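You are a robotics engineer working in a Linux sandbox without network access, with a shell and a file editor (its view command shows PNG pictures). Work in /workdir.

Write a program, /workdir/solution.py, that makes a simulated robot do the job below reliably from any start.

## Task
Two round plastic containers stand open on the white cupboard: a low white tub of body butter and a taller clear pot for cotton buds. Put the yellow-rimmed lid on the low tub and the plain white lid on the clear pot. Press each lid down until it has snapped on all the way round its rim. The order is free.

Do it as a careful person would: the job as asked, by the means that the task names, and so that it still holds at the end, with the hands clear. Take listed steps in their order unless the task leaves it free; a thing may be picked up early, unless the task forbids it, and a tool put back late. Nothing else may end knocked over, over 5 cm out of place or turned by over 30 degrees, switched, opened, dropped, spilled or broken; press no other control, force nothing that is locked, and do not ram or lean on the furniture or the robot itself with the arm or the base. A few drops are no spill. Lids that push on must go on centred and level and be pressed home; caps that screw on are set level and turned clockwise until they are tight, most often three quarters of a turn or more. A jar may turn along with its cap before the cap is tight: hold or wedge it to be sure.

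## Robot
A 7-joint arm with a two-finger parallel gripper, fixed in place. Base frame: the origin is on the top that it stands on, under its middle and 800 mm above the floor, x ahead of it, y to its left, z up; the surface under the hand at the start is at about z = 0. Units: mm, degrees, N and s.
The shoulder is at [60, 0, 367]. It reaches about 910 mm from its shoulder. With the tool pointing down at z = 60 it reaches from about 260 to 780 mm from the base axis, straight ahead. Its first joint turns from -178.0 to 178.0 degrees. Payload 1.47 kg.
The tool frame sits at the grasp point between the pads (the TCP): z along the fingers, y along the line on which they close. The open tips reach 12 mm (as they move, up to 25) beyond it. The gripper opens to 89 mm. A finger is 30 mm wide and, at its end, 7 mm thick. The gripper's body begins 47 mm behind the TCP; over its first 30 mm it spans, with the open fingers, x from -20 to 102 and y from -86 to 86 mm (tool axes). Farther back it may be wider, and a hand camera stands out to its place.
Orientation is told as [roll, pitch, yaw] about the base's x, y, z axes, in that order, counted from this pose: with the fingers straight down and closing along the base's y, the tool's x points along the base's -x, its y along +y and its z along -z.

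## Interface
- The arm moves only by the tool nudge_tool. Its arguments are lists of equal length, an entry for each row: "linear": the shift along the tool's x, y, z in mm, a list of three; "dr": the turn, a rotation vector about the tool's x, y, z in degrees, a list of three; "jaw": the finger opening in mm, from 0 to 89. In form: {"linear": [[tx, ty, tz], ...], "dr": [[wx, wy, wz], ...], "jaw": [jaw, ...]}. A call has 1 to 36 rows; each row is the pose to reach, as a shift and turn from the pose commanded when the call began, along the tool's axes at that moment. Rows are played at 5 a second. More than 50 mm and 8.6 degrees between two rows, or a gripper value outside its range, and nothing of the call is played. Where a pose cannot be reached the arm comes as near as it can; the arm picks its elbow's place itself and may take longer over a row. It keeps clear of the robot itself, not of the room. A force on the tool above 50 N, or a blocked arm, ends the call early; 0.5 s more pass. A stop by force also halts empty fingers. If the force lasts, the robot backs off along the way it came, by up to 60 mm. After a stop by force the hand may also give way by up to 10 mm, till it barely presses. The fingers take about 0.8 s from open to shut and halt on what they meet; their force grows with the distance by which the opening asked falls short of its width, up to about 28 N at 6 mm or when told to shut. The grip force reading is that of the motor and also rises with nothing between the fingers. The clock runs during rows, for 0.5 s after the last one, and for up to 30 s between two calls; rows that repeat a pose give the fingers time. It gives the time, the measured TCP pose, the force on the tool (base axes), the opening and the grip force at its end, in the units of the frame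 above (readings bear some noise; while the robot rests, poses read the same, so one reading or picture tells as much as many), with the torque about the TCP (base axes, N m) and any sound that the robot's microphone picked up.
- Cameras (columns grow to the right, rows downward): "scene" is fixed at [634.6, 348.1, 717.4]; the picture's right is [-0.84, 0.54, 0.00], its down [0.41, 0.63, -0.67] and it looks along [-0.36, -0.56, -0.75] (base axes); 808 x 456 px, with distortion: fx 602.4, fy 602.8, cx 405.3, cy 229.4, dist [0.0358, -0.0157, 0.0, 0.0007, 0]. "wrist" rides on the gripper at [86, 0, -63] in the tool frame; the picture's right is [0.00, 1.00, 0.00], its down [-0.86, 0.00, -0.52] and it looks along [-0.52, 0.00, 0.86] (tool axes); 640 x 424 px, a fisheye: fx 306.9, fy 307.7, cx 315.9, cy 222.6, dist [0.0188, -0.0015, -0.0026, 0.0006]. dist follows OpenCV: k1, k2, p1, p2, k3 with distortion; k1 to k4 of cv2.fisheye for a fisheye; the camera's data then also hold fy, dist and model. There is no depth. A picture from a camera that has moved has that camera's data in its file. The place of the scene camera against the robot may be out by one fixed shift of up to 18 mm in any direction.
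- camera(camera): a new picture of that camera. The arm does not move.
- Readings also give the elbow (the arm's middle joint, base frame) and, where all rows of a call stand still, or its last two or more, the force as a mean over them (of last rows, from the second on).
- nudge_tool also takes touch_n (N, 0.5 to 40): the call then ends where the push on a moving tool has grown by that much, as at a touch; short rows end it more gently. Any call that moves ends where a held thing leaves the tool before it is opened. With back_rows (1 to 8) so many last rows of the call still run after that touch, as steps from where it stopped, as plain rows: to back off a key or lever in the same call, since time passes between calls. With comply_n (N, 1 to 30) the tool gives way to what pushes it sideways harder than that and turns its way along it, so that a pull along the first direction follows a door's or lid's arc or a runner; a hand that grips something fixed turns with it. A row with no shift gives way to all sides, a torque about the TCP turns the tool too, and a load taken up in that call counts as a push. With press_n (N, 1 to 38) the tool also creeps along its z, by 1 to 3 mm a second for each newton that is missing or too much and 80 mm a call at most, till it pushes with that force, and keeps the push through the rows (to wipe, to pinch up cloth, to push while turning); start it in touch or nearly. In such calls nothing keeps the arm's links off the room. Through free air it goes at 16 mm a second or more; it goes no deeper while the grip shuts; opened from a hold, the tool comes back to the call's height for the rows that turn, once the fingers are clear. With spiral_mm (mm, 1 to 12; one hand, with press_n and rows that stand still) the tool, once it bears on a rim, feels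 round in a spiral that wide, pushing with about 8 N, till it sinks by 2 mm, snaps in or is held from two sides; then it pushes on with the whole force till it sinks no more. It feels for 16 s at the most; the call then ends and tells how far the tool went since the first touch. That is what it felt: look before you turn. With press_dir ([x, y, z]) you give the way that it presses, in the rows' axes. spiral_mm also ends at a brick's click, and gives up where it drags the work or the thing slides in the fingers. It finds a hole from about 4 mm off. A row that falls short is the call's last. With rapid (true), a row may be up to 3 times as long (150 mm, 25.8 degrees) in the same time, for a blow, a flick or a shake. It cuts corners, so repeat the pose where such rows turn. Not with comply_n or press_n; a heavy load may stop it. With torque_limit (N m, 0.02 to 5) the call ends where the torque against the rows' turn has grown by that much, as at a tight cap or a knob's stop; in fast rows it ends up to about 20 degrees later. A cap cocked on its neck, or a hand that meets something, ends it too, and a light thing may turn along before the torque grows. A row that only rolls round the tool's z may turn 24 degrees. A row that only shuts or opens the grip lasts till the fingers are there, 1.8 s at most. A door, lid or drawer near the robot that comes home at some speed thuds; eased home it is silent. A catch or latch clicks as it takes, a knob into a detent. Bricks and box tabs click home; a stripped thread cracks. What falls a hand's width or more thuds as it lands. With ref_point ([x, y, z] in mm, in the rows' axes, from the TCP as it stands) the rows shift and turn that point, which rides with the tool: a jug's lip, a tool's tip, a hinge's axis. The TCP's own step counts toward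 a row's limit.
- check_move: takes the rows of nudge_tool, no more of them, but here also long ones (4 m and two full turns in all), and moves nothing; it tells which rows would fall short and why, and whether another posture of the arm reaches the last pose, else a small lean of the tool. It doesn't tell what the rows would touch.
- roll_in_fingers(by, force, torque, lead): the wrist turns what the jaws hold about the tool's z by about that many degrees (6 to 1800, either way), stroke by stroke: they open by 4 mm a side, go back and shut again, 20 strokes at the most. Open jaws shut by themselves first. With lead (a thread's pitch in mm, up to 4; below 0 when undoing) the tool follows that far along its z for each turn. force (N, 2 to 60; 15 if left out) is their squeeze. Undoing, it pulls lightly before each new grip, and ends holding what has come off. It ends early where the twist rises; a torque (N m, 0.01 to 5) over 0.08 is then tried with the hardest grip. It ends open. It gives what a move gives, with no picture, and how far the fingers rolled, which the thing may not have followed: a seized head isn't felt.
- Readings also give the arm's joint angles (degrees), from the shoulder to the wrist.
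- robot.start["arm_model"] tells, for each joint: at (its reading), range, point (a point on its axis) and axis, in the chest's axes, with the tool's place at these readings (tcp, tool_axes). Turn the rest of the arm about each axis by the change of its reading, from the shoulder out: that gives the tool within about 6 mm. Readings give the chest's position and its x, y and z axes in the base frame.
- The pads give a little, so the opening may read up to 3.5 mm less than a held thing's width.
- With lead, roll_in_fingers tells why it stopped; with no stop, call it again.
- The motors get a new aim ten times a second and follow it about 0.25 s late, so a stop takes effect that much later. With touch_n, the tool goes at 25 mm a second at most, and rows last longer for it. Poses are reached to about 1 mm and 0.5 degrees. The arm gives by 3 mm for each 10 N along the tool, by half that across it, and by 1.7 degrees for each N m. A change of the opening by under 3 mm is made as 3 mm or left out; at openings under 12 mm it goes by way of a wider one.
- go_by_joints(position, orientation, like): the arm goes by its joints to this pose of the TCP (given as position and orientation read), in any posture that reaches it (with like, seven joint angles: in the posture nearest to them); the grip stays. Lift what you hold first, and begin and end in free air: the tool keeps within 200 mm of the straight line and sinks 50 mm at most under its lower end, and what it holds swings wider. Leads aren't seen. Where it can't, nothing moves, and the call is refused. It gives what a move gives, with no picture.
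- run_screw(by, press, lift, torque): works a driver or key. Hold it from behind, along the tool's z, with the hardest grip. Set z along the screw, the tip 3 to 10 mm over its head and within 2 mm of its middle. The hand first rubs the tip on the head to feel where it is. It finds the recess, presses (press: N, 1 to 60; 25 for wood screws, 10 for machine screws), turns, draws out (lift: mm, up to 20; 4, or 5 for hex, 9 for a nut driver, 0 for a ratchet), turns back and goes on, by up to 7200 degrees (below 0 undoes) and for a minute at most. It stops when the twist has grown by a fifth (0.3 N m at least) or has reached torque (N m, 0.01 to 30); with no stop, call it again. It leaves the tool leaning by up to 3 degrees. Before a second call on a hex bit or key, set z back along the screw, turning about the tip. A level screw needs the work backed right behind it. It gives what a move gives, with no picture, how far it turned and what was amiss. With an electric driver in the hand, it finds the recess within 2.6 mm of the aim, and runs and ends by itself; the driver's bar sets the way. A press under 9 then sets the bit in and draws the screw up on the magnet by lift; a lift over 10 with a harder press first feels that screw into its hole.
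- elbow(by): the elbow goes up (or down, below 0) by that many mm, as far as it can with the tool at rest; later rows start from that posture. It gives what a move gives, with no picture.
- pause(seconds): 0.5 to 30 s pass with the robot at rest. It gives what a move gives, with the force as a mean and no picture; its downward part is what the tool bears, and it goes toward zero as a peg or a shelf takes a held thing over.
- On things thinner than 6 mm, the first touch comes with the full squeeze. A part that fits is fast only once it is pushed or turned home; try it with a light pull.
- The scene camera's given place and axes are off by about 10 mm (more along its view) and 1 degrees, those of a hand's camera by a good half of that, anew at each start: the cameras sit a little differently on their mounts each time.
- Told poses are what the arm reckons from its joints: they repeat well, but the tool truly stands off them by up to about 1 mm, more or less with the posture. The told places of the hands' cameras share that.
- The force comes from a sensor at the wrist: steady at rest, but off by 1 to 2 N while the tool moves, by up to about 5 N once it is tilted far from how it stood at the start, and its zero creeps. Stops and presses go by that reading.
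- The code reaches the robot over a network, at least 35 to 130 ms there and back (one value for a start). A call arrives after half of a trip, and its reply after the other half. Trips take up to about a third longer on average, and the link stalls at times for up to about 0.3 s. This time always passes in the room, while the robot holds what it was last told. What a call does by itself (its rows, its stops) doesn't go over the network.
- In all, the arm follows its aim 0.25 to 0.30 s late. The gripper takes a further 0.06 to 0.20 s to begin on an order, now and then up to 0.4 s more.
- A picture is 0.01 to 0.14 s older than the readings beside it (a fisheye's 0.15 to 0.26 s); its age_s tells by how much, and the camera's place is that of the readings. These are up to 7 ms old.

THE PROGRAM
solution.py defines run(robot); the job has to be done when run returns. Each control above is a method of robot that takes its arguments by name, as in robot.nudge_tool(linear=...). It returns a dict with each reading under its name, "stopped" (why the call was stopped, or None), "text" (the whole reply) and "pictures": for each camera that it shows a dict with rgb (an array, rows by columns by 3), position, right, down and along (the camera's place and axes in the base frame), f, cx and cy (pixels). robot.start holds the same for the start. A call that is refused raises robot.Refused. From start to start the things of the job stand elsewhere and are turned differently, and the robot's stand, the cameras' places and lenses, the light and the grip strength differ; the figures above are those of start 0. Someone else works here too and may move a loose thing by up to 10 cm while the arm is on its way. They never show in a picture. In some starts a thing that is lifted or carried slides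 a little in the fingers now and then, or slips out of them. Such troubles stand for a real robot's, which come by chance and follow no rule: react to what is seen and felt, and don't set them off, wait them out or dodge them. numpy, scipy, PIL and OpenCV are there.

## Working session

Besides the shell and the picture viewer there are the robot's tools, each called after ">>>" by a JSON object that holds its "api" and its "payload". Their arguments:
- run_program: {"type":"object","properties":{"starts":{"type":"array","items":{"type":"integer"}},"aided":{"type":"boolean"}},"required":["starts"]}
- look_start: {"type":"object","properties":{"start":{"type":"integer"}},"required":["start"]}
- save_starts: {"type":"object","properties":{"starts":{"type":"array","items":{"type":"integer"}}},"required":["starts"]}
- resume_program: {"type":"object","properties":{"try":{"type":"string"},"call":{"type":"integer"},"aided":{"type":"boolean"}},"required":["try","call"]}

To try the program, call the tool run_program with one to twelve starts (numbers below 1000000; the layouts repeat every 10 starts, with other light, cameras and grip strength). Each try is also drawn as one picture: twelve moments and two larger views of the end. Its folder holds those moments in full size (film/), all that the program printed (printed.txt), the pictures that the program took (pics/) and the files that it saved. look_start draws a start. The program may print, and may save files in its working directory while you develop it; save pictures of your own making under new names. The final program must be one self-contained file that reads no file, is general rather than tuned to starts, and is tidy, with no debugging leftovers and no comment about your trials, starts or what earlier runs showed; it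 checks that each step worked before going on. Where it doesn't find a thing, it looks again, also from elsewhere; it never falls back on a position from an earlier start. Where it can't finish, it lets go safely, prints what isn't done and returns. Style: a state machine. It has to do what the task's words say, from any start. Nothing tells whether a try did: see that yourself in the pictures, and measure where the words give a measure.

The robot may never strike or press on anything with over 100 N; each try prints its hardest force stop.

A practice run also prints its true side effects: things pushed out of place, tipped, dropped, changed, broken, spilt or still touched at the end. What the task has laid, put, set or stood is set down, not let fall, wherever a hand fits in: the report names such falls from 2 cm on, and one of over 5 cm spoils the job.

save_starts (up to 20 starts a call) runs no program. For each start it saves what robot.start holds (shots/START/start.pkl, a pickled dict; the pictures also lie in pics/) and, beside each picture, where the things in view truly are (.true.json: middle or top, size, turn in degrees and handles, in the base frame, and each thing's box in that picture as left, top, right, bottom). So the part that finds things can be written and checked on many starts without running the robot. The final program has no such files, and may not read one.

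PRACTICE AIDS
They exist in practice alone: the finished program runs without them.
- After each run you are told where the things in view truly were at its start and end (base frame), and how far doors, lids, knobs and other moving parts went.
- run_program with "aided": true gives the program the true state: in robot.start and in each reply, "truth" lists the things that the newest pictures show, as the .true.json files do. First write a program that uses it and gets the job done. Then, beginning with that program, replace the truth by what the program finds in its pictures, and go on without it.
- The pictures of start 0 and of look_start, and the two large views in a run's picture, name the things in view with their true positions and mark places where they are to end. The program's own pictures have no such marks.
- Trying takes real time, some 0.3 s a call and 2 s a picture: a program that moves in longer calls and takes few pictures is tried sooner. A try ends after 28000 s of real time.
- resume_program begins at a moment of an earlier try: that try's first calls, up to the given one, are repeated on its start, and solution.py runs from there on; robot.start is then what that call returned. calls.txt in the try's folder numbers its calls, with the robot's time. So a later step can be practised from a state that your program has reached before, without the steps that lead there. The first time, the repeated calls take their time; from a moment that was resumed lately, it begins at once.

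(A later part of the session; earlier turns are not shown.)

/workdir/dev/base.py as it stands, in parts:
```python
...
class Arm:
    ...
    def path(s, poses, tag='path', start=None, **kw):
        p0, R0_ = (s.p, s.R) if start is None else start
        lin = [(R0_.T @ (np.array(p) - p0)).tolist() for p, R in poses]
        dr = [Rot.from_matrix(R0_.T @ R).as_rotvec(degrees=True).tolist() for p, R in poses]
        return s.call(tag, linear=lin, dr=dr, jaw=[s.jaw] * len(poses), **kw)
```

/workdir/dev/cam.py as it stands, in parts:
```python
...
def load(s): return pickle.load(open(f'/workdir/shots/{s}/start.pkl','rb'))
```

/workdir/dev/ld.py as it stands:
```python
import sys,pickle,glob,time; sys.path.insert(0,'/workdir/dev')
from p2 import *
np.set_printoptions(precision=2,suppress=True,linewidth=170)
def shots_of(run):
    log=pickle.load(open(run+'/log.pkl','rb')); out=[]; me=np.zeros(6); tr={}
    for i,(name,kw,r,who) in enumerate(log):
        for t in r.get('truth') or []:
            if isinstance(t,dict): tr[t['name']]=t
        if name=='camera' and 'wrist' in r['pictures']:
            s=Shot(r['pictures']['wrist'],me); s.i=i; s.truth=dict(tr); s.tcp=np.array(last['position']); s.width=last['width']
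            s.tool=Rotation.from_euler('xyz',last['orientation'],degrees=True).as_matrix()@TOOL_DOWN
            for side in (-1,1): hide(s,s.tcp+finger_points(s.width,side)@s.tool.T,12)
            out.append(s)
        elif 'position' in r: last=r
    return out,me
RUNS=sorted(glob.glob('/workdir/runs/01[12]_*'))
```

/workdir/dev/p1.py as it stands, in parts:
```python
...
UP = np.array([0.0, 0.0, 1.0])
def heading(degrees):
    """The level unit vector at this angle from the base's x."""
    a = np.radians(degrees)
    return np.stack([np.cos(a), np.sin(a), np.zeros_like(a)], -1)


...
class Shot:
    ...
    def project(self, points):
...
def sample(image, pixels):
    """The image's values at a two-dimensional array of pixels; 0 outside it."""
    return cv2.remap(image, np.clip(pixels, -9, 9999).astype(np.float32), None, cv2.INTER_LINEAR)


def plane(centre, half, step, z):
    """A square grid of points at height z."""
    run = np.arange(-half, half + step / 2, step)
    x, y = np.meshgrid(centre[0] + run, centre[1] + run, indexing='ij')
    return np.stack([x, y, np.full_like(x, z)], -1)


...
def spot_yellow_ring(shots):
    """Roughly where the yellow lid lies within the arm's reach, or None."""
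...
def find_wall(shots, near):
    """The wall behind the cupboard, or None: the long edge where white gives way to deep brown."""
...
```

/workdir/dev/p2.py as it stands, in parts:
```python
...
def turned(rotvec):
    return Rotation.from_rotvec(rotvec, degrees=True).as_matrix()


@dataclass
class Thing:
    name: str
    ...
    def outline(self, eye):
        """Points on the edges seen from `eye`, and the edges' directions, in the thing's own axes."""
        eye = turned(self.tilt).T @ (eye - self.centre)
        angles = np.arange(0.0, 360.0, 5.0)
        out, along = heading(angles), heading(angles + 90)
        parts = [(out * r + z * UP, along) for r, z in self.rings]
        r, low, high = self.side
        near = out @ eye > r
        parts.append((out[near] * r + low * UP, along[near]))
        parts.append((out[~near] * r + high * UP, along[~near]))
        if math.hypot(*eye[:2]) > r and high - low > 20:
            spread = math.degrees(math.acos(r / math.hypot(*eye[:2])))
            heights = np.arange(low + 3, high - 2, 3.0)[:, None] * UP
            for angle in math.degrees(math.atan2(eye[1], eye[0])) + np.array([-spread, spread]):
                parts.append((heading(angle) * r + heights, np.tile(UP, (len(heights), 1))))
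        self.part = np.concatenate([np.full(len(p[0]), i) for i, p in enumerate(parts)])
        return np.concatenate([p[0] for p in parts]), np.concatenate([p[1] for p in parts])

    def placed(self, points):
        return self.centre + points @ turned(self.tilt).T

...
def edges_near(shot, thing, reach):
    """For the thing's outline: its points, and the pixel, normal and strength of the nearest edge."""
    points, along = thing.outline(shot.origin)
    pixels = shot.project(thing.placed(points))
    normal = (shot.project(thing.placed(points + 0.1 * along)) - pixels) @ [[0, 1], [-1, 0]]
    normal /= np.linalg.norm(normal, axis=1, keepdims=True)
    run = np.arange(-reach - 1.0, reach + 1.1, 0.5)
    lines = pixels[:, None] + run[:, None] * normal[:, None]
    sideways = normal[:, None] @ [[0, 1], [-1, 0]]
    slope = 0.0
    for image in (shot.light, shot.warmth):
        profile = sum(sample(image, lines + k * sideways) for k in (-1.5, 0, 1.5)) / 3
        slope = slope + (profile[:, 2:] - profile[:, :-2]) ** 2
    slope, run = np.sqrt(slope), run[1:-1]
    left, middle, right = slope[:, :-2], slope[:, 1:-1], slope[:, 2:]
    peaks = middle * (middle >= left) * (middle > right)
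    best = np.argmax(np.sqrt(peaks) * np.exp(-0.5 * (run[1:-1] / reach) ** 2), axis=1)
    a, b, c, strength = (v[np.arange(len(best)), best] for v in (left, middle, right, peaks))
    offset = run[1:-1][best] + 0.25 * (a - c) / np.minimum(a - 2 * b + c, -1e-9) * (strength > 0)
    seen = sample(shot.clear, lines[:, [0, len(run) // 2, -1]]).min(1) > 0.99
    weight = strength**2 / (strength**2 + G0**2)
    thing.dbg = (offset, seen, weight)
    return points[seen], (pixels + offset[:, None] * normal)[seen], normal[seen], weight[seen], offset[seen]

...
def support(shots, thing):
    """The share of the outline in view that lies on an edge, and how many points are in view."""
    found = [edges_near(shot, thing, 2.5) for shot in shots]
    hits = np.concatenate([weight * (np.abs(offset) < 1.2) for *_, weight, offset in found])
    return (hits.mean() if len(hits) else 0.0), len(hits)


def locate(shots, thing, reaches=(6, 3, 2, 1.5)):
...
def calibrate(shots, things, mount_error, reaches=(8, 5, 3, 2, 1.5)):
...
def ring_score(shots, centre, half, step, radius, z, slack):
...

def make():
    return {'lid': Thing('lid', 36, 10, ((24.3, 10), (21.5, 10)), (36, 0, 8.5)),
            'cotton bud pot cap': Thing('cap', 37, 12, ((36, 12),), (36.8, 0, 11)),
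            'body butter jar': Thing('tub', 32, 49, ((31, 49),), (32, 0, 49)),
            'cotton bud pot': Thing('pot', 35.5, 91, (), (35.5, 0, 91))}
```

View /tmp/a.png

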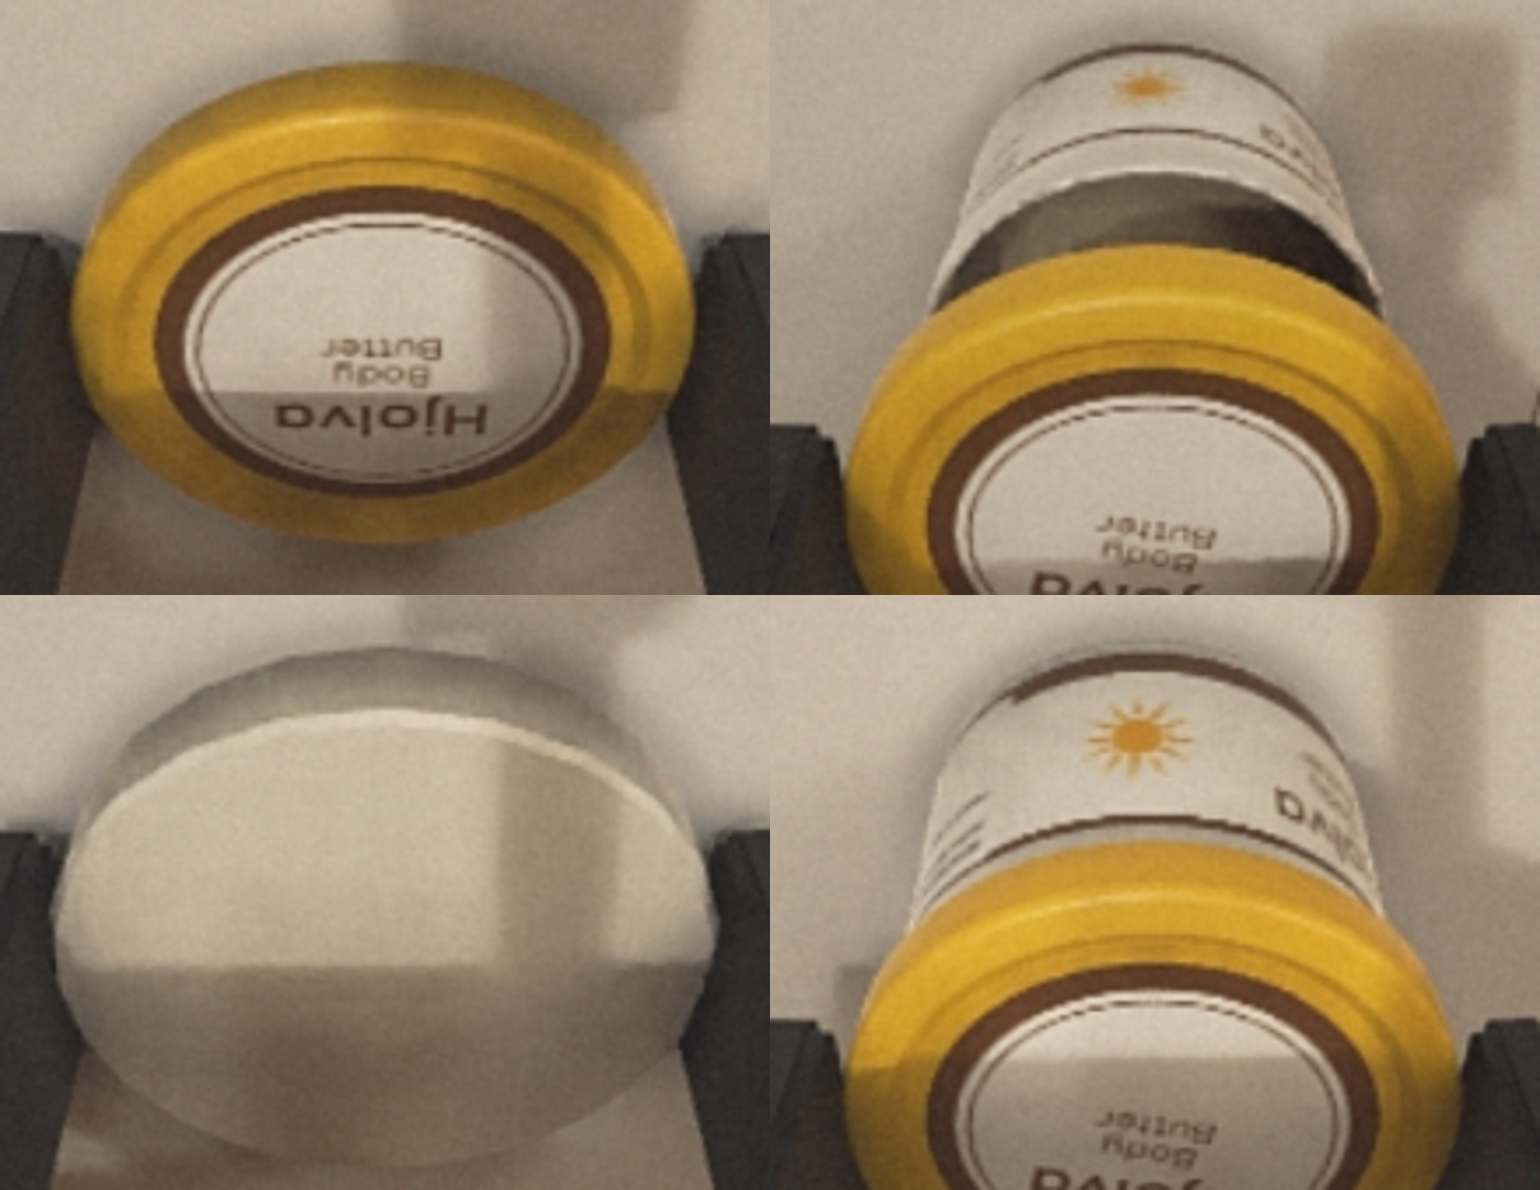

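```bash
cd /workdir; python - <<'E'
s=open('dev/p2.py').read()
s=s.replace("""        r, low, high = self.side
        near = out @ eye > r
        parts.append((out[near] * r + low * UP, along[near]))
        parts.append((out[~near] * r + high * UP, along[~near]))
""","""        (foot, low), (r, high) = self.side
        near = out @ eye > r
        parts.append((out[near] * foot + low * UP, along[near]))
        parts.append((out[~near] * r + high * UP, along[~near]))
""")
s=s.replace("""            heights = np.arange(low + 3, high - 2, 3.0)[:, None] * UP
""","""            shares = np.linspace(0.1, 0.95, int((high - low) / 3))[:, None]
""").replace("parts.append((heading(angle) * r + heights, np.tile(UP, (len(heights), 1))))","""bottom, top = heading(angle) * foot + low * UP, heading(angle) * r + high * UP
                parts.append((bottom + shares * (top - bottom), np.tile(UP, (len(shares), 1))))""")
s=s[:s.index('def make')]+'''def make():
    return {'lid': Thing('lid', 36, 10, ((24.6, 8.5), (21.6, 8.5)), ((35, 1.5), (35, 7))),
            'cotton bud pot cap': Thing('cap', 37, 12, ((36, 12),), ((36.8, 0), (36.8, 11))),
            'body butter jar': Thing('tub', 32, 49, ((30.5, 49),), ((31, 2), (32, 49))),
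            'cotton bud pot': Thing('pot', 35.5, 91, (), ((35.5, 0), (35.5, 91)))}
'''
open('dev/p2.py','w').write(s)
E
cat > /tmp/t.py <<'E'
import sys; sys.path.insert(0,'/workdir/dev')
from ld import *
T=make(); data=[]
for run in RUNS:
    sh,me=shots_of(run); data.append((sh,me,{n:np.array(sh[3].truth[n]['centre'])*[1.,1,0] for n in T}))
    for n in T: T[n].centre=data[-1][2][n].copy()
    calibrate(sh[:4],[T['lid'],T['cotton bud pot cap']],me,(10,6,3)); calibrate(sh,list(T.values()),me,(4,2))
def getp(t): return np.array(t.rings+t.side,float).ravel()
def setp(t,p): q=tuple(map(tuple,p.reshape(-1,2))); t.rings,t.side=q[:-2],q[-2:]
off=np.cumsum([0]+[len(getp(t)) for t in T.values()]); NS=off[-1]
pos=[{n:v.copy() for n,v in d[2].items()} for d in data]
for it,reach in enumerate((3,3,2,2,1.5,1.5)):
    N=NS+14*len(data); H=np.zeros((N,N)); g=np.zeros(N); st={}
    for ri,(sh,me,tr) in enumerate(data):
        for ti,(n,t) in enumerate(T.items()):
            t.centre=pos[ri][n]; b=NS+14*ri
            for s in sh:
                pts,px,nr,w,o=edges_near(s,t,reach); seen=t.dbg[1]; part=t.part[seen]
                if len(pts)<10: continue
                for k in np.unique(part): st.setdefault((t.name,int(k)),[]).append(np.c_[o[part==k],w[part==k]])
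                base=(s.project(t.placed(pts))*nr).sum(1); J=np.zeros((len(pts),N))
                def d(P,e): return ((s.project(P)*nr).sum(1)-base)/e
                for k in range(6): me[k]+=.01; J[:,b+k]=d(t.placed(pts),.01); me[k]-=.01
                for k in range(2): J[:,b+6+2*ti+k]=d(t.placed(pts)+np.eye(3)[k]*.01,.01)
                rad=pts*[1,1,0]/np.linalg.norm(pts[:,:2],axis=1,keepdims=True); Jr=d(t.placed(pts+rad*.01),.01); Jz=d(t.placed(pts+UP*.01),.01); nc=len(t.rings)+2
                for k in range(nc): J[part==k,off[ti]+2*k]=Jr[part==k]; J[part==k,off[ti]+2*k+1]=Jz[part==k]
                m=part>=nc; f=pts[m,2]/t.height; J[m,off[ti]+2*(nc-2)]=Jr[m]*(1-f); J[m,off[ti]+2*(nc-1)]=Jr[m]*f
                W=w**2/(1+(o*w/0.5)**2); H+=J.T@(J*W[:,None]); g+=J.T@(W*o)
            for k in range(2): i=b+6+2*ti+k; H[i,i]+=300; g[i]+=300*(tr[n][k]-t.centre[k])
    H+=np.eye(N)*1.0
    for i in (off[1]+1,): H[i,i]+=1e5
    x=np.linalg.solve(H,g)
    for ti,t in enumerate(T.values()): setp(t,getp(t)+x[off[ti]:off[ti+1]])
    for ri,(sh,me,tr) in enumerate(data):
        b=NS+14*ri; me+=x[b:b+6]
        for ti,n in enumerate(T): pos[ri][n][:2]+=x[b+6+2*ti:b+8+2*ti]
for t in T.values(): print(t.name,getp(t))
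for ri,(sh,me,tr) in enumerate(data): print(RUNS[ri][-7:],me,np.round(np.ravel([pos[ri][n][:2]-tr[n][:2] for n in T]),1))
for k,v in st.items(): v=np.concatenate(v); print(k,len(v),'w %.2f'%v[:,1].mean(),'mad %.2f'%np.median(np.abs(v[:,0])),end=' | ')
pickle.dump({r:d[1] for r,d in zip(RUNS,data)},open('/workdir/dev/mounts.pkl','wb'))
E
time python /tmp/t.py
```

```text
lid [22.79  9.07 22.78  9.07 34.13  1.91 34.26  9.51]
cap [36.67 12.   36.12  0.39 36.52 12.36]
tub [30.45 50.79 30.92  4.6  31.7  50.2 ]
pot [35.4   2.9  35.39 92.47]
_start6 [ -2.94  -1.28 -10.97   0.06  -0.43  -0.05] [-0.1  0.   0.  -0.   0.1 -0.1 -0.1 -0. ]
_start1 [-1.96 -3.86 -0.74  0.05  0.15 -0.51] [ 0.1 -0.   0.1  0.  -0.  -0.   0.  -0. ]
start10 [ 2.95 -1.51 -9.09 -0.48  0.86  0.08] [-0.  -0.1  0.1 -0.1 -0.   0.1 -0.1 -0.1]
start13 [ -3.91   1.16 -10.26  -0.4    0.42   0.11] [-0.  -0.   0.1  0.   0.1  0.1 -0.  -0. ]
start15 [-3.69  3.97  0.86 -0.08  0.09  0.64] [ 0.2  0.2 -0.1  0.1  0.  -0.1 -0.1  0. ]
start17 [-3.03  0.76  9.97  0.73  0.23 -0.09] [ 0.  -0.   0.1  0.1  0.  -0.   0.1  0.1]
start19 [ 1.09 -5.62  6.97  0.4  -0.19  0.21] [ 0.  -0.1  0.1  0.   0.   0.   0.  -0. ]
start24 [4.6  0.24 1.97 0.8  0.24 0.45] [-0.1 -0.  -0.1  0.  -0.   0.  -0.1 -0.1]
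start32 [ 3.26 -1.28 -8.66  0.39  0.04 -0.4 ] [ 0.1 -0.1  0.   0.   0.   0.1 -0.  -0. ]
start38 [-2.09  1.76  8.69 -0.34  0.2   0.29] [ 0.1 -0.   0.   0.1  0.   0.   0.1 -0.1]
('lid', 0) 7779 w 1.00 mad 0.18 | ('lid', 1) 7779 w 1.00 mad 0.18 | ('lid', 2) 3471 w 0.99 mad 0.24 | ('lid', 3) 4312 w 0.99 mad 0.23 | ('cap', 0) 6890 w 0.93 mad 0.25 | ('cap', 1) 2835 w 0.85 mad 0.46 | ('cap', 2) 4089 w 0.91 mad 0.23 | ('tub', 0) 6878 w 0.87 mad 0.43 | ('tub', 1) 3314 w 0.85 mad 0.55 | ('tub', 2) 3843 w 0.87 mad 0.90 | ('tub', 3) 1475 w 0.82 mad 0.47 | ('tub', 4) 1500 w 0.87 mad 0.32 | ('pot', 0) 2751 w 0.77 mad 0.55 | ('pot', 1) 3295 w 0.78 mad 0.46 | ('pot', 2) 2489 w 0.88 mad 0.46 | ('pot', 3) 2469 w 0.91 mad 0.35 | 
real	0m17.638s
user	0m31.131s
sys	0m0.578s
```

```bash
cd /workdir; python - <<'E'
s=open('dev/p2.py').read()
i=s.index('@dataclass\nclass Thing'); j=s.index('    def placed')
s=s[:i]+'''ANY, LIGHTER, DARKER, PALER = (0, 0), (1, 0), (-1, 0), (0, -1)  # how light and warmth change outwards


@dataclass
class Thing:
    name: str
    radius: float
    height: float
    foot: tuple
    shoulder: tuple
    rings: tuple
    centre: np.ndarray = None
    tilt: np.ndarray = field(default_factory=lambda: np.zeros(3))

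    def outline(self, eye):
        """The edges seen from `eye`, in the thing's own axes: points, directions and looks."""
        eye = turned(self.tilt).T @ (eye - self.centre)
        angles = np.arange(0.0, 360.0, 5.0)
        near = heading(angles) @ eye > self.radius
        arcs = [(ring, angles) for ring in self.rings] + [(self.foot, angles[near]), (self.shoulder, angles[~near])]
        parts = [(heading(a) * r + z * UP, heading(a + 90), look) for (r, z, look), a in arcs]
        if math.hypot(*eye[:2]) > self.radius and self.height > 20:
            spread = math.degrees(math.acos(self.radius / math.hypot(*eye[:2])))
            shares = np.linspace(0.1, 0.95, int(self.height / 3))[:, None]
            for angle in math.degrees(math.atan2(eye[1], eye[0])) + np.array([-spread, spread]):
                low, high = (heading(angle) * r + z * UP for r, z, _ in (self.foot, self.shoulder))
                parts.append((low + shares * (high - low), np.tile(UP, (len(shares), 1)), self.shoulder[2]))
        parts = [(points, along, np.tile(look, (len(points), 1))) for points, along, look in parts]
        self.part = np.concatenate([np.full(len(p[0]), i) for i, p in enumerate(parts)])
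        return [np.concatenate(column) for column in zip(*parts)]

'''+s[j:]
i=s.index('    points, along = thing.outline'); j=s.index('    left, middle, right')
s=s[:i]+'''    points, along, look = thing.outline(shot.origin)
    pixels, ahead, outside = (shot.project(thing.placed(p)) for p in (points, points + 0.1 * along, points * [1.01, 1.01, 1]))
    sideways = (ahead - pixels) / np.linalg.norm(ahead - pixels, axis=1, keepdims=True)
    normal = sideways @ [[0, 1], [-1, 0]]
    normal *= np.sign((normal * (outside - pixels)).sum(1, keepdims=True))
    run = np.arange(-reach - 1.0, reach + 1.1, 0.5)
    lines = pixels[:, None] + run[:, None] * normal[:, None]
    profile = np.stack([sum(sample(image, lines + k * sideways[:, None]) for k in (-1.5, 0, 1.5)) / 3
                        for image in (shot.light, shot.warmth)], -1)
    change, run = profile[:, 2:] - profile[:, :-2], run[1:-1]
    slope = np.where(look.any(1)[:, None], np.maximum((change * look[:, None]).sum(2), 0), np.linalg.norm(change, axis=2))
'''+s[j:]
s=s[:s.index('def make')]+'''def make():
    return {'lid': Thing('lid', 36, 10, (34.2, 1, PALER), (34.3, 8.5, PALER), ((26, 8, LIGHTER), (22.8, 8, DARKER))),
            'cotton bud pot cap': Thing('cap', 37, 12, (36.4, 0, ANY), (36.5, 11.3, ANY), ((36.5, 11, ANY),)),
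            'body butter jar': Thing('tub', 32, 49, (31, 3.5, LIGHTER), (31.7, 49, ANY), ((30.4, 49, LIGHTER),)),
            'cotton bud pot': Thing('pot', 35.5, 91, (35.4, 1.5, LIGHTER), (35.4, 91, LIGHTER), ())}
'''
open('dev/p2.py','w').write(s)
s=open('/tmp/t.py').read()
s=s.replace("def getp(t): return np.array(t.rings+t.side,float).ravel()","def getp(t): return np.array([c[:2] for c in t.rings+(t.foot,t.shoulder)],float).ravel()")
s=s.replace("def setp(t,p): q=tuple(map(tuple,p.reshape(-1,2))); t.rings,t.side=q[:-2],q[-2:]","def setp(t,p): q=tuple((*a,c[2]) for a,c in zip(p.reshape(-1,2),t.rings+(t.foot,t.shoulder))); t.rings,t.foot,t.shoulder=q[:-2],q[-2],q[-1]")
s=s.replace("for i in (off[1]+1,)","for i in (off[2]+1,)")
open('dev/shape.py','w').write(s)
E
python dev/shape.py
```

```text
lid [25.45  7.59 22.42  7.39 34.09  0.62 34.29  7.82]
cap [36.67 10.4  36.08 -1.29 36.53 10.73]
tub [30.38 49.   31.47  4.13 30.78 48.69]
pot [35.43  1.36 35.42 90.9 ]
_start6 [-3.06 -2.01 -9.59  0.08 -0.4  -0.04] [-0.   0.   0.1 -0.   0.  -0.1 -0.  -0.1]
_start1 [-2.09 -4.54  0.5   0.07  0.18 -0.49] [ 0.1 -0.1  0.1  0.  -0.1 -0.   0.   0. ]
start10 [ 2.81 -2.24 -7.62 -0.45  0.89  0.1 ] [-0.  -0.1  0.1 -0.1 -0.   0.1 -0.1 -0.1]
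start13 [-3.97  0.41 -8.8  -0.38  0.42  0.11] [-0.  -0.   0.1  0.   0.1  0.1 -0.  -0. ]
start15 [-3.64  3.23  2.24 -0.06  0.08  0.64] [ 0.2  0.1 -0.1  0.1  0.  -0.1 -0.1  0. ]
start17 [-3.11  0.01 11.39  0.74  0.23 -0.08] [ 0.  -0.1  0.1  0.1  0.   0.   0.1  0. ]
start19 [ 1.09 -6.31  8.43  0.44 -0.2   0.22] [ 0.  -0.1  0.1  0.   0.1 -0.   0.  -0. ]
start24 [ 4.64 -0.59  3.46  0.81  0.23  0.45] [-0.1  0.  -0.1  0.  -0.   0.  -0.1 -0.1]
start32 [ 3.33 -2.03 -7.09  0.41  0.03 -0.41] [ 0.1 -0.   0.  -0.   0.1  0.1 -0.  -0. ]
start38 [-2.32  1.12 10.02 -0.31  0.24  0.32] [ 0.1 -0.   0.   0.   0.   0.   0.1 -0.1]
('lid', 0) 7774 w 0.97 mad 0.25 | ('lid', 1) 7777 w 0.99 mad 0.22 | ('lid', 2) 3433 w 0.99 mad 0.27 | ('lid', 3) 4349 w 0.99 mad 0.24 | ('cap', 0) 6888 w 0.93 mad 0.25 | ('cap', 1) 2821 w 0.86 mad 0.47 | ('cap', 2) 4103 w 0.91 mad 0.23 | ('tub', 0) 6881 w 0.77 mad 0.41 | ('tub', 1) 3304 w 0.68 mad 0.73 | ('tub', 2) 3848 w 0.84 mad 0.60 | ('tub', 3) 1573 w 0.82 mad 0.51 | ('tub', 4) 1602 w 0.88 mad 0.44 | ('pot', 0) 2750 w 0.77 mad 0.56 | ('pot', 1) 3294 w 0.59 mad 0.53 | ('pot', 2) 2575 w 0.85 mad 0.45 | ('pot', 3) 2554 w 0.83 mad 0.39 | 
```

```bash
cd /workdir; python - <<'E'
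s=open('dev/p2.py').read()
s=s[:s.index('def make')]+'''def make():
    return {'lid': Thing('lid', 36, 10, (34.1, 0.6, PALER), (34.3, 7.8, PALER), ((25.5, 7.5, LIGHTER), (22.4, 7.5, DARKER))),
            'cotton bud pot cap': Thing('cap', 37, 12, (36.3, -1, ANY), (36.5, 10.6, ANY), ((36.6, 10.5, ANY),)),
            'body butter jar': Thing('tub', 32, 49, (31.5, 4.1, LIGHTER), (31.6, 49, ANY), ((30.4, 49, LIGHTER),)),
            'cotton bud pot': Thing('pot', 35.5, 91, (35.4, 1.4, LIGHTER), (35.4, 91, LIGHTER), ())}
'''
open('dev/p2.py','w').write(s)
E
cat > /tmp/t.py <<'E'
import sys; sys.path.insert(0,'/workdir/dev')
from ld import *
M=pickle.load(open('/workdir/dev/mounts.pkl','rb'))
def colours(shots,t):
    out=[]
    for s in shots:
        a=heading(np.arange(0,360,10.)); ins=t.placed(a[None]*np.array([4,8,12,16,20.])[:,None,None]+UP*t.height*(1 if t.height<20 else .7)); pi=s.project(ins)
        po=s.project(plane(t.centre,120,8,0)); ok=sample(s.clear,pi)>.99; oo=(sample(s.clear,po)>.99)&(sample(s.warmth,po)<np.percentile(sample(s.warmth,po),60))&(sample(s.light,po)>4.4)
        if ok.mean()<.7 or oo.sum()<20: continue
        out.append([np.median(sample(im,pi)[ok])-np.median(sample(im,po)[oo]) for im in (s.light,s.warmth,s.yellowness)]+[np.median(np.abs(np.diff(sample(s.light,pi),axis=1)))])
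    return np.median(out,0) if out else np.full(4,np.nan)
R={}
for run in RUNS:
    sh,me=shots_of(run); T=make(); sh=sh[:4]
    L=T['lid']; L.centre=spot_yellow_ring(sh)[0]*[1,1,0]; calibrate(sh,[L],me,(12,8,5,3,2)); line=f'{run[-7:]} {me-M[run]}'
    c=L.centre+heading(np.float64(135 if run[-1]=='5' else 90))*80; g=plane(c,330,2.0,0)
    for name,t in T.items():
        S=np.mean([ring_score(sh,c,330,2.0,r,z,2.0) for r,z,_ in ((t.foot,t.shoulder) if t.height>20 else (t.shoulder,))],0)
        if name!='lid': S[np.linalg.norm(g-L.centre,axis=-1)<55]=-1
        for k in range(6):
            i=np.unravel_index(S.argmax(),S.shape); sc=S[i]; t.centre=g[i].copy(); S[np.linalg.norm(g-t.centre,axis=-1)<20]=-1
            locate(sh,t); su,n=support(sh,t); tr=sh[3].truth
            who=min(T,key=lambda n:np.linalg.norm(t.centre[:2]-tr[n]['centre'][:2])); dd=np.linalg.norm(t.centre[:2]-tr[who]['centre'][:2])
            key='TRUE' if who==name and dd<5 else T[who].name if dd<50 else 'none'
            R.setdefault((t.name,key),[]).append([k,sc,su,*colours(sh,t)])
    print(line)
for k in sorted(R): v=np.array(R[k]); print(k,len(v),'min',np.nanmin(v,0),'max',np.nanmax(v,0))
E
time python /tmp/t.py 2>&1 | grep -v Warn
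```

```text
_start6 [-0.04  3.79 -0.24  0.34 -0.02  0.03]
_start1 [ 1.    1.76 -0.5   0.12 -0.06 -0.03]
start10 [-0.64  0.59  0.62 -0.06  0.09 -0.03]
start13 [ 1.36  0.64 -0.55  0.06 -0.03 -0.11]
start15 [ 2.37  2.77 -1.03  0.27 -0.23 -0.03]
start17 [ 1.31 -1.4  -0.27 -0.15 -0.05 -0.09]
start19 [ 1.    0.48 -0.21 -0.01 -0.01 -0.1 ]
start24 [ 0.24  1.73 -0.21  0.14 -0.14 -0.06]
start32 [ 0.96  0.67 -0.39  0.05 -0.04 -0.05]
start38 [ 1.27  1.62 -0.65  0.16 -0.07  0.04]
('cap', 'TRUE') 10 min [0.   0.69 0.88 0.02 0.04 0.03 0.  ] max [1.   0.74 0.92 0.06 0.06 0.04 0.  ]
('cap', 'lid') 10 min [ 0.    0.25  0.18 -0.19  0.   -0.    0.01] max [5.   0.92 0.49 0.06 0.17 0.09 0.03]
('cap', 'none') 12 min [ 3.    0.21  0.21 -0.62 -0.   -0.    0.  ] max [5.   0.26 0.33 0.01 0.22 0.12 0.  ]
('cap', 'pot') 10 min [ 2.    0.26  0.34 -0.54 -0.01 -0.    0.02] max [ 3.    0.37  0.44 -0.37  0.03  0.02  0.03]
('cap', 'tub') 18 min [ 1.    0.23  0.26 -0.25  0.04  0.03  0.  ] max [ 5.    0.5   0.47 -0.08  0.19  0.13  0.01]
('lid', 'TRUE') 10 min [ 0.    0.94  0.94 -0.1   0.01  0.    0.01] max [0.   0.95 0.99 0.08 0.06 0.03 0.01]
('lid', 'cap') 10 min [1.   0.49 0.03 0.02 0.04 0.03 0.  ] max [1.   0.54 0.06 0.05 0.06 0.04 0.  ]
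('lid', 'lid') 9 min [ 4.    0.28  0.3  -0.    0.   -0.    0.01] max [5.   0.31 0.36 0.09 0.04 0.02 0.02]
('lid', 'none') 2 min [ 3.    0.26  0.09 -0.7   0.    0.    0.  ] max [ 5.    0.31  0.1  -0.01  0.05  0.02  0.01]
('lid', 'pot') 10 min [ 2.    0.3   0.08 -0.5  -0.01  0.    0.01] max [ 4.    0.43  0.18 -0.37  0.03  0.02  0.02]
('lid', 'tub') 19 min [ 2.    0.26  0.12 -0.32  0.05  0.03  0.  ] max [ 5.    0.49  0.22 -0.07  0.19  0.13  0.01]
('pot', 'TRUE') 10 min [ 0.    0.34  0.54 -0.53 -0.01 -0.    0.01] max [ 1.    0.45  0.89 -0.32  0.04  0.02  0.03]
('pot', 'cap') 10 min [ 1.    0.28  0.09 -0.01  0.04  0.03  0.  ] max [2.   0.31 0.15 0.05 0.05 0.04 0.  ]
('pot', 'lid') 4 min [ 0.    0.2   0.13 -0.21  0.03  0.01  0.01] max [ 3.    0.46  0.29 -0.08  0.06  0.02  0.02]
('pot', 'none') 25 min [ 2.    0.14  0.03 -1.06 -0.03 -0.02  0.  ] max [5.   0.27 0.36 0.11 0.41 0.24 0.03]
('pot', 'tub') 11 min [ 2.    0.15  0.12 -0.71  0.03  0.01  0.01] max [ 5.    0.26  0.25 -0.13  0.18  0.12  0.02]
('tub', 'TRUE') 8 min [ 0.    0.35  0.58 -0.24  0.14  0.1   0.01] max [ 1.    0.52  0.76 -0.09  0.19  0.13  0.01]
('tub', 'cap') 23 min [1.   0.16 0.11 0.01 0.04 0.03 0.  ] max [5.   0.3  0.21 0.05 0.06 0.04 0.  ]
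('tub', 'lid') 7 min [ 0.    0.19  0.2  -0.29  0.06  0.02  0.02] max [ 4.    0.49  0.27 -0.06  0.22  0.13  0.03]
('tub', 'none') 8 min [ 3.    0.16  0.18 -1.22  0.14  0.04  0.  ] max [ 5.    0.2   0.32 -0.42  0.36  0.18  0.01]
('tub', 'pot') 9 min [ 2.    0.17  0.26 -0.51 -0.01 -0.    0.02] max [ 5.    0.24  0.37 -0.35  0.03  0.02  0.03]
('tub', 'tub') 5 min [ 2.    0.15  0.15 -0.17  0.08  0.06  0.01] max [ 5.    0.26  0.31 -0.09  0.16  0.12  0.02]
real	0m23.083s
user	0m22.802s
sys	0m0.558s
```

```bash
cd /workdir; cat > /tmp/t2.py <<'E'
import sys; sys.path.insert(0,'/workdir/dev')
from ld import *
M=pickle.load(open('/workdir/dev/mounts.pkl','rb'))
for run in RUNS:
    sh,me=shots_of(run); T=make(); al=sh; sh=sh[:4]; tr=sh[3].truth
    L=T['lid']; L.centre=spot_yellow_ring(sh)[0]*[1,1,0]; calibrate(sh,[L],me,(12,8,5,3,2)); line=f'{run[-7:]} '
    c=L.centre+heading(np.float64(135 if run[-1]=='5' else 90))*80; g=plane(c,330,2.0,0)
    for name,t in list(T.items())[1:]:
        S=np.mean([ring_score(sh,c,330,2.0,r,z,2.0) for r,z,_ in ((t.foot,t.shoulder) if t.height>20 else (t.shoulder,))],0)
        S[np.linalg.norm(g-L.centre,axis=-1)<55]=-1; best=[]
        for k in range(4):
            i=np.unravel_index(S.argmax(),S.shape); sc=S[i]; t.centre=g[i].copy(); S[np.linalg.norm(g-t.centre,axis=-1)<20]=-1
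            locate(sh,t,(4,2,1.5)); best.append((support(sh,t)[0],k,t.centre))
        su,k,t.centre=max(best,key=lambda b:b[0]); line+=f'| {t.name} {su:.2f} {k} {t.centre[:2]-tr[name]["centre"][:2]}'
    calibrate(sh,list(T.values()),me,(3,2,1.5))
    print(line,'\n      ',me-M[run],np.round(np.ravel([t.centre[:2]-tr[n]['centre'][:2] for n,t in T.items()]),1))
    e=[]
    for s,(n,t) in zip(al[5::2],T.items()): locate([s],t,(4,2,1.5)); e.append(t.centre[:2]-tr[n]['centre'][:2])
    print('       single close view',np.round(np.ravel(e),1),np.array([support([s],t)[0] for s,t in zip(al[5::2],T.values())]))
E
time python /tmp/t2.py 2>&1 | grep -v Warn
```

```text
_start6 | cap 0.90 0 [ 0.  -1.2]| tub 0.58 0 [ 0.81 -1.83]| pot 0.54 0 [ 0.87 -2.29] 
       [ 0.92  2.66  0.3   0.28 -0.14 -0.02] [-0.2 -0.8  0.1 -0.8  0.6 -1.4  0.5 -1.7]
       single close view [ 0.3 -1.6  0.6 -2.   0.5 -2.2  0.4 -2.2] [0.99 0.85 0.7  0.75]
_start1 | cap 0.89 0 [ 0.54 -0.45]| tub 0.59 0 [ 1.02 -0.63]| pot 0.80 0 [ 0.7  -0.46] 
       [ 1.13  0.49 -0.09  0.02 -0.06 -0.1 ] [ 0.7 -0.4  0.6 -0.1  1.   0.2  0.7  0. ]
       single close view [ 1.1 -0.6  0.9 -0.4  0.8 -0.3  1.  -0.2] [0.99 0.85 0.65 0.55]
start10 | cap 0.89 0 [-0.19 -1.38]| tub 0.81 0 [-0.32 -1.04]| pot 0.64 0 [ 0.51 -2.  ] 
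       [ 0.54  0.48  0.37 -0.1  -0.07 -0.08] [-0.3 -1.7 -0.1 -1.4 -0.4 -1.3  0.6 -2.1]
       single close view [ 0.1 -1.   0.6 -1.   0.3 -0.6  0.1 -1.3] [0.99 0.86 0.65 0.82]
start13 | cap 0.89 0 [0.88 0.28]| tub 0.73 0 [1.05 0.1 ]| pot 0.62 0 [ 2.2  -0.54] 
       [ 1.62  0.73 -0.57  0.08 -0.11 -0.11] [ 0.7 -0.1  0.7  0.3  0.8  0.1  1.8 -0.5]
       single close view [ 1.1 -0.2  1.2 -0.6  1.3 -0.2  1.1 -0.2] [0.99 0.87 0.67 0.72]
start15 | cap 0.89 0 [0.7  0.59]| tub 0.62 0 [ 1.22 -0.32]| pot 0.75 0 [1.18 1.06] 
       [ 1.34  0.37 -0.33  0.1  -0.12  0.  ] [0.3 0.9 0.  1.1 0.2 0.4 0.3 1.1]
       single close view [1.  0.8 0.6 1.  0.8 0.5 0.4 0.5] [0.99 0.79 0.54 0.57]
start17 | cap 0.92 0 [1.05 0.5 ]| tub 0.71 0 [1.02 0.9 ]| pot 0.71 0 [0.91 0.6 ] 
       [ 1.27 -0.74 -0.28 -0.06 -0.09 -0.09] [0.8 0.4 0.8 0.5 0.7 0.8 0.7 0.5]
       single close view [1.1 0.4 0.9 0.7 1.  0.6 1.3 1.1] [0.99 0.86 0.75 0.79]
start19 | cap 0.88 0 [ 0.68 -0.44]| tub 0.76 0 [ 0.92 -0.48]| pot 0.85 0 [ 0.96 -0.29] 
       [ 1.01  0.69 -0.3   0.01 -0.03 -0.08] [ 0.7 -0.9  0.6 -0.4  0.8 -0.6  0.9 -0.3]
       single close view [ 0.7 -0.7  0.9 -0.7  0.9 -0.8  1.1 -0.1] [0.99 0.77 0.72 0.76]
start24 | cap 0.89 0 [-0.98 -0.67]| tub 0.73 0 [-0.97 -1.  ]| pot 0.84 0 [-0.84 -1.1 ] 
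       [-1.4   0.81 -0.13  0.07  0.08  0.04] [-1.1 -0.5 -1.  -0.3 -1.1 -0.6 -1.  -0.7]
       single close view [-1.  -0.5 -1.2 -0.9 -1.2 -0.6 -1.2 -0.6] [0.99 0.84 0.73 0.81]
start32 | cap 0.90 0 [ 0.42 -0.1 ]| tub 0.76 0 [ 0.69 -0.01]| pot 0.88 0 [ 0.69 -0.22] 
       [ 0.72  0.49 -0.44  0.03 -0.02 -0.05] [ 0.5 -0.4  0.3 -0.   0.6  0.1  0.6 -0.2]
       single close view [ 0.6 -0.3  0.7 -0.4  1.  -0.3  0.2  0. ] [0.99 0.86 0.8  0.82]
start38 | cap 0.92 0 [ 1.18 -0.04]| tub 0.74 0 [ 0.95 -0.4 ]| pot 0.89 0 [ 1.47 -0.15] 
       [ 0.98  0.32 -0.34  0.02 -0.04  0.04] [ 0.8 -0.   1.   0.2  0.8  0.1  1.3  0.1]
       single close view [ 0.8  0.   0.7 -0.2  0.9 -0.5  1.1  0.3] [0.99 0.87 0.66 0.78]
real	0m17.869s
user	0m21.108s
sys	0m0.496s
```

```bash
cd /workdir; cat > /tmp/t2.py <<'E'
import sys; sys.path.insert(0,'/workdir/dev')
from ld import *
M=pickle.load(open('/workdir/dev/mounts.pkl','rb'))
for run in RUNS:
    sh,me=shots_of(run); me[:]=M[run]
    d=np.array([s.tool.T@(s.told_origin-s.tcp) for s in sh]); a=np.array([Rotation.from_matrix(s.tool.T@s.told_axes@(sh[0].tool.T@sh[0].told_axes).T).as_rotvec(degrees=True) for s in sh])
    c=np.array(sh[3].truth['lid']['centre'],float)
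    w=find_wall(sh[:4],c)
    print(run[-7:],d.mean(0),d.std(0),a.std(0),'wall',w[1],w[2])
E
python /tmp/t2.py; grep -h -i "leant\|left the\|leaves\|slip" runs/00*/printed.txt | cut -c150-420 | head -5
```

```text
_start6 [ 85.98   0.16 -63.54] [0.22 0.13 0.11] [0.04 0.03 0.03] wall 90.0 136.0
_start1 [ 86.44   0.05 -63.48] [0.12 0.14 0.15] [0.03 0.02 0.03] wall 90.5 132.0
start10 [ 85.99   0.02 -63.37] [0.17 0.12 0.19] [0.06 0.03 0.03] wall 90.5 132.0
start13 [ 85.97   0.03 -63.49] [0.09 0.17 0.12] [0.03 0.04 0.02] wall 90.5 132.0
start15 [ 86.45   0.14 -63.53] [0.12 0.16 0.16] [0.03 0.04 0.03] wall 135.5 132.0
start17 [ 86.38  -0.06 -63.43] [0.16 0.18 0.13] [0.02 0.04 0.03] wall 90.5 132.0
start19 [ 86.31  -0.29 -63.43] [0.12 0.14 0.13] [0.04 0.03 0.03] wall 90.0 136.0
start24 [ 86.13  -0.13 -63.55] [0.22 0.05 0.16] [0.03 0.04 0.02] wall 90.5 132.0
start32 [ 86.25  -0.23 -63.47] [0.14 0.14 0.2 ] [0.03 0.04 0.03] wall 90.5 132.0
start38 [ 86.03   0.18 -63.51] [0.19 0.11 0.13] [0.04 0.02 0.04] wall 90.0 132.0
was blocked (forearm on something  {'the forearm leant on something, up to 49 N': '', 'hardest press of base, trunk or arm so far': '32 N', 'stops so far': 1, 'stopped in row 6': 'the arm was blocked (forearm on something outside); the commanded pose is now the measured 
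was blocked (forearm on something  {'the forearm leant on something, up to 57 N': '', 'hardest press of base, trunk or arm so far': '52 N', 'stops so far': 2, 'stopped in row 5': 'the arm was blocked (forearm on something outside); the commanded pose is now the measured 
mething, up to 5 N': '', 'hardest press of base, trunk or arm so far': '52 N', 'stops so far': 2}
s blocked (forearm on something {'the forearm leant on something, up to 59 N': '', 'hardest press of base, trunk or arm so far': '56 N', 'stops so far': 1, 'stopped in row 20': 'the arm was blocked (forearm on something outside); the commanded pose is now the measured on
mething, up to 18 N': '', 'hardest press of base, trunk or arm so far': '56 N', 'stops so far': 1}
```

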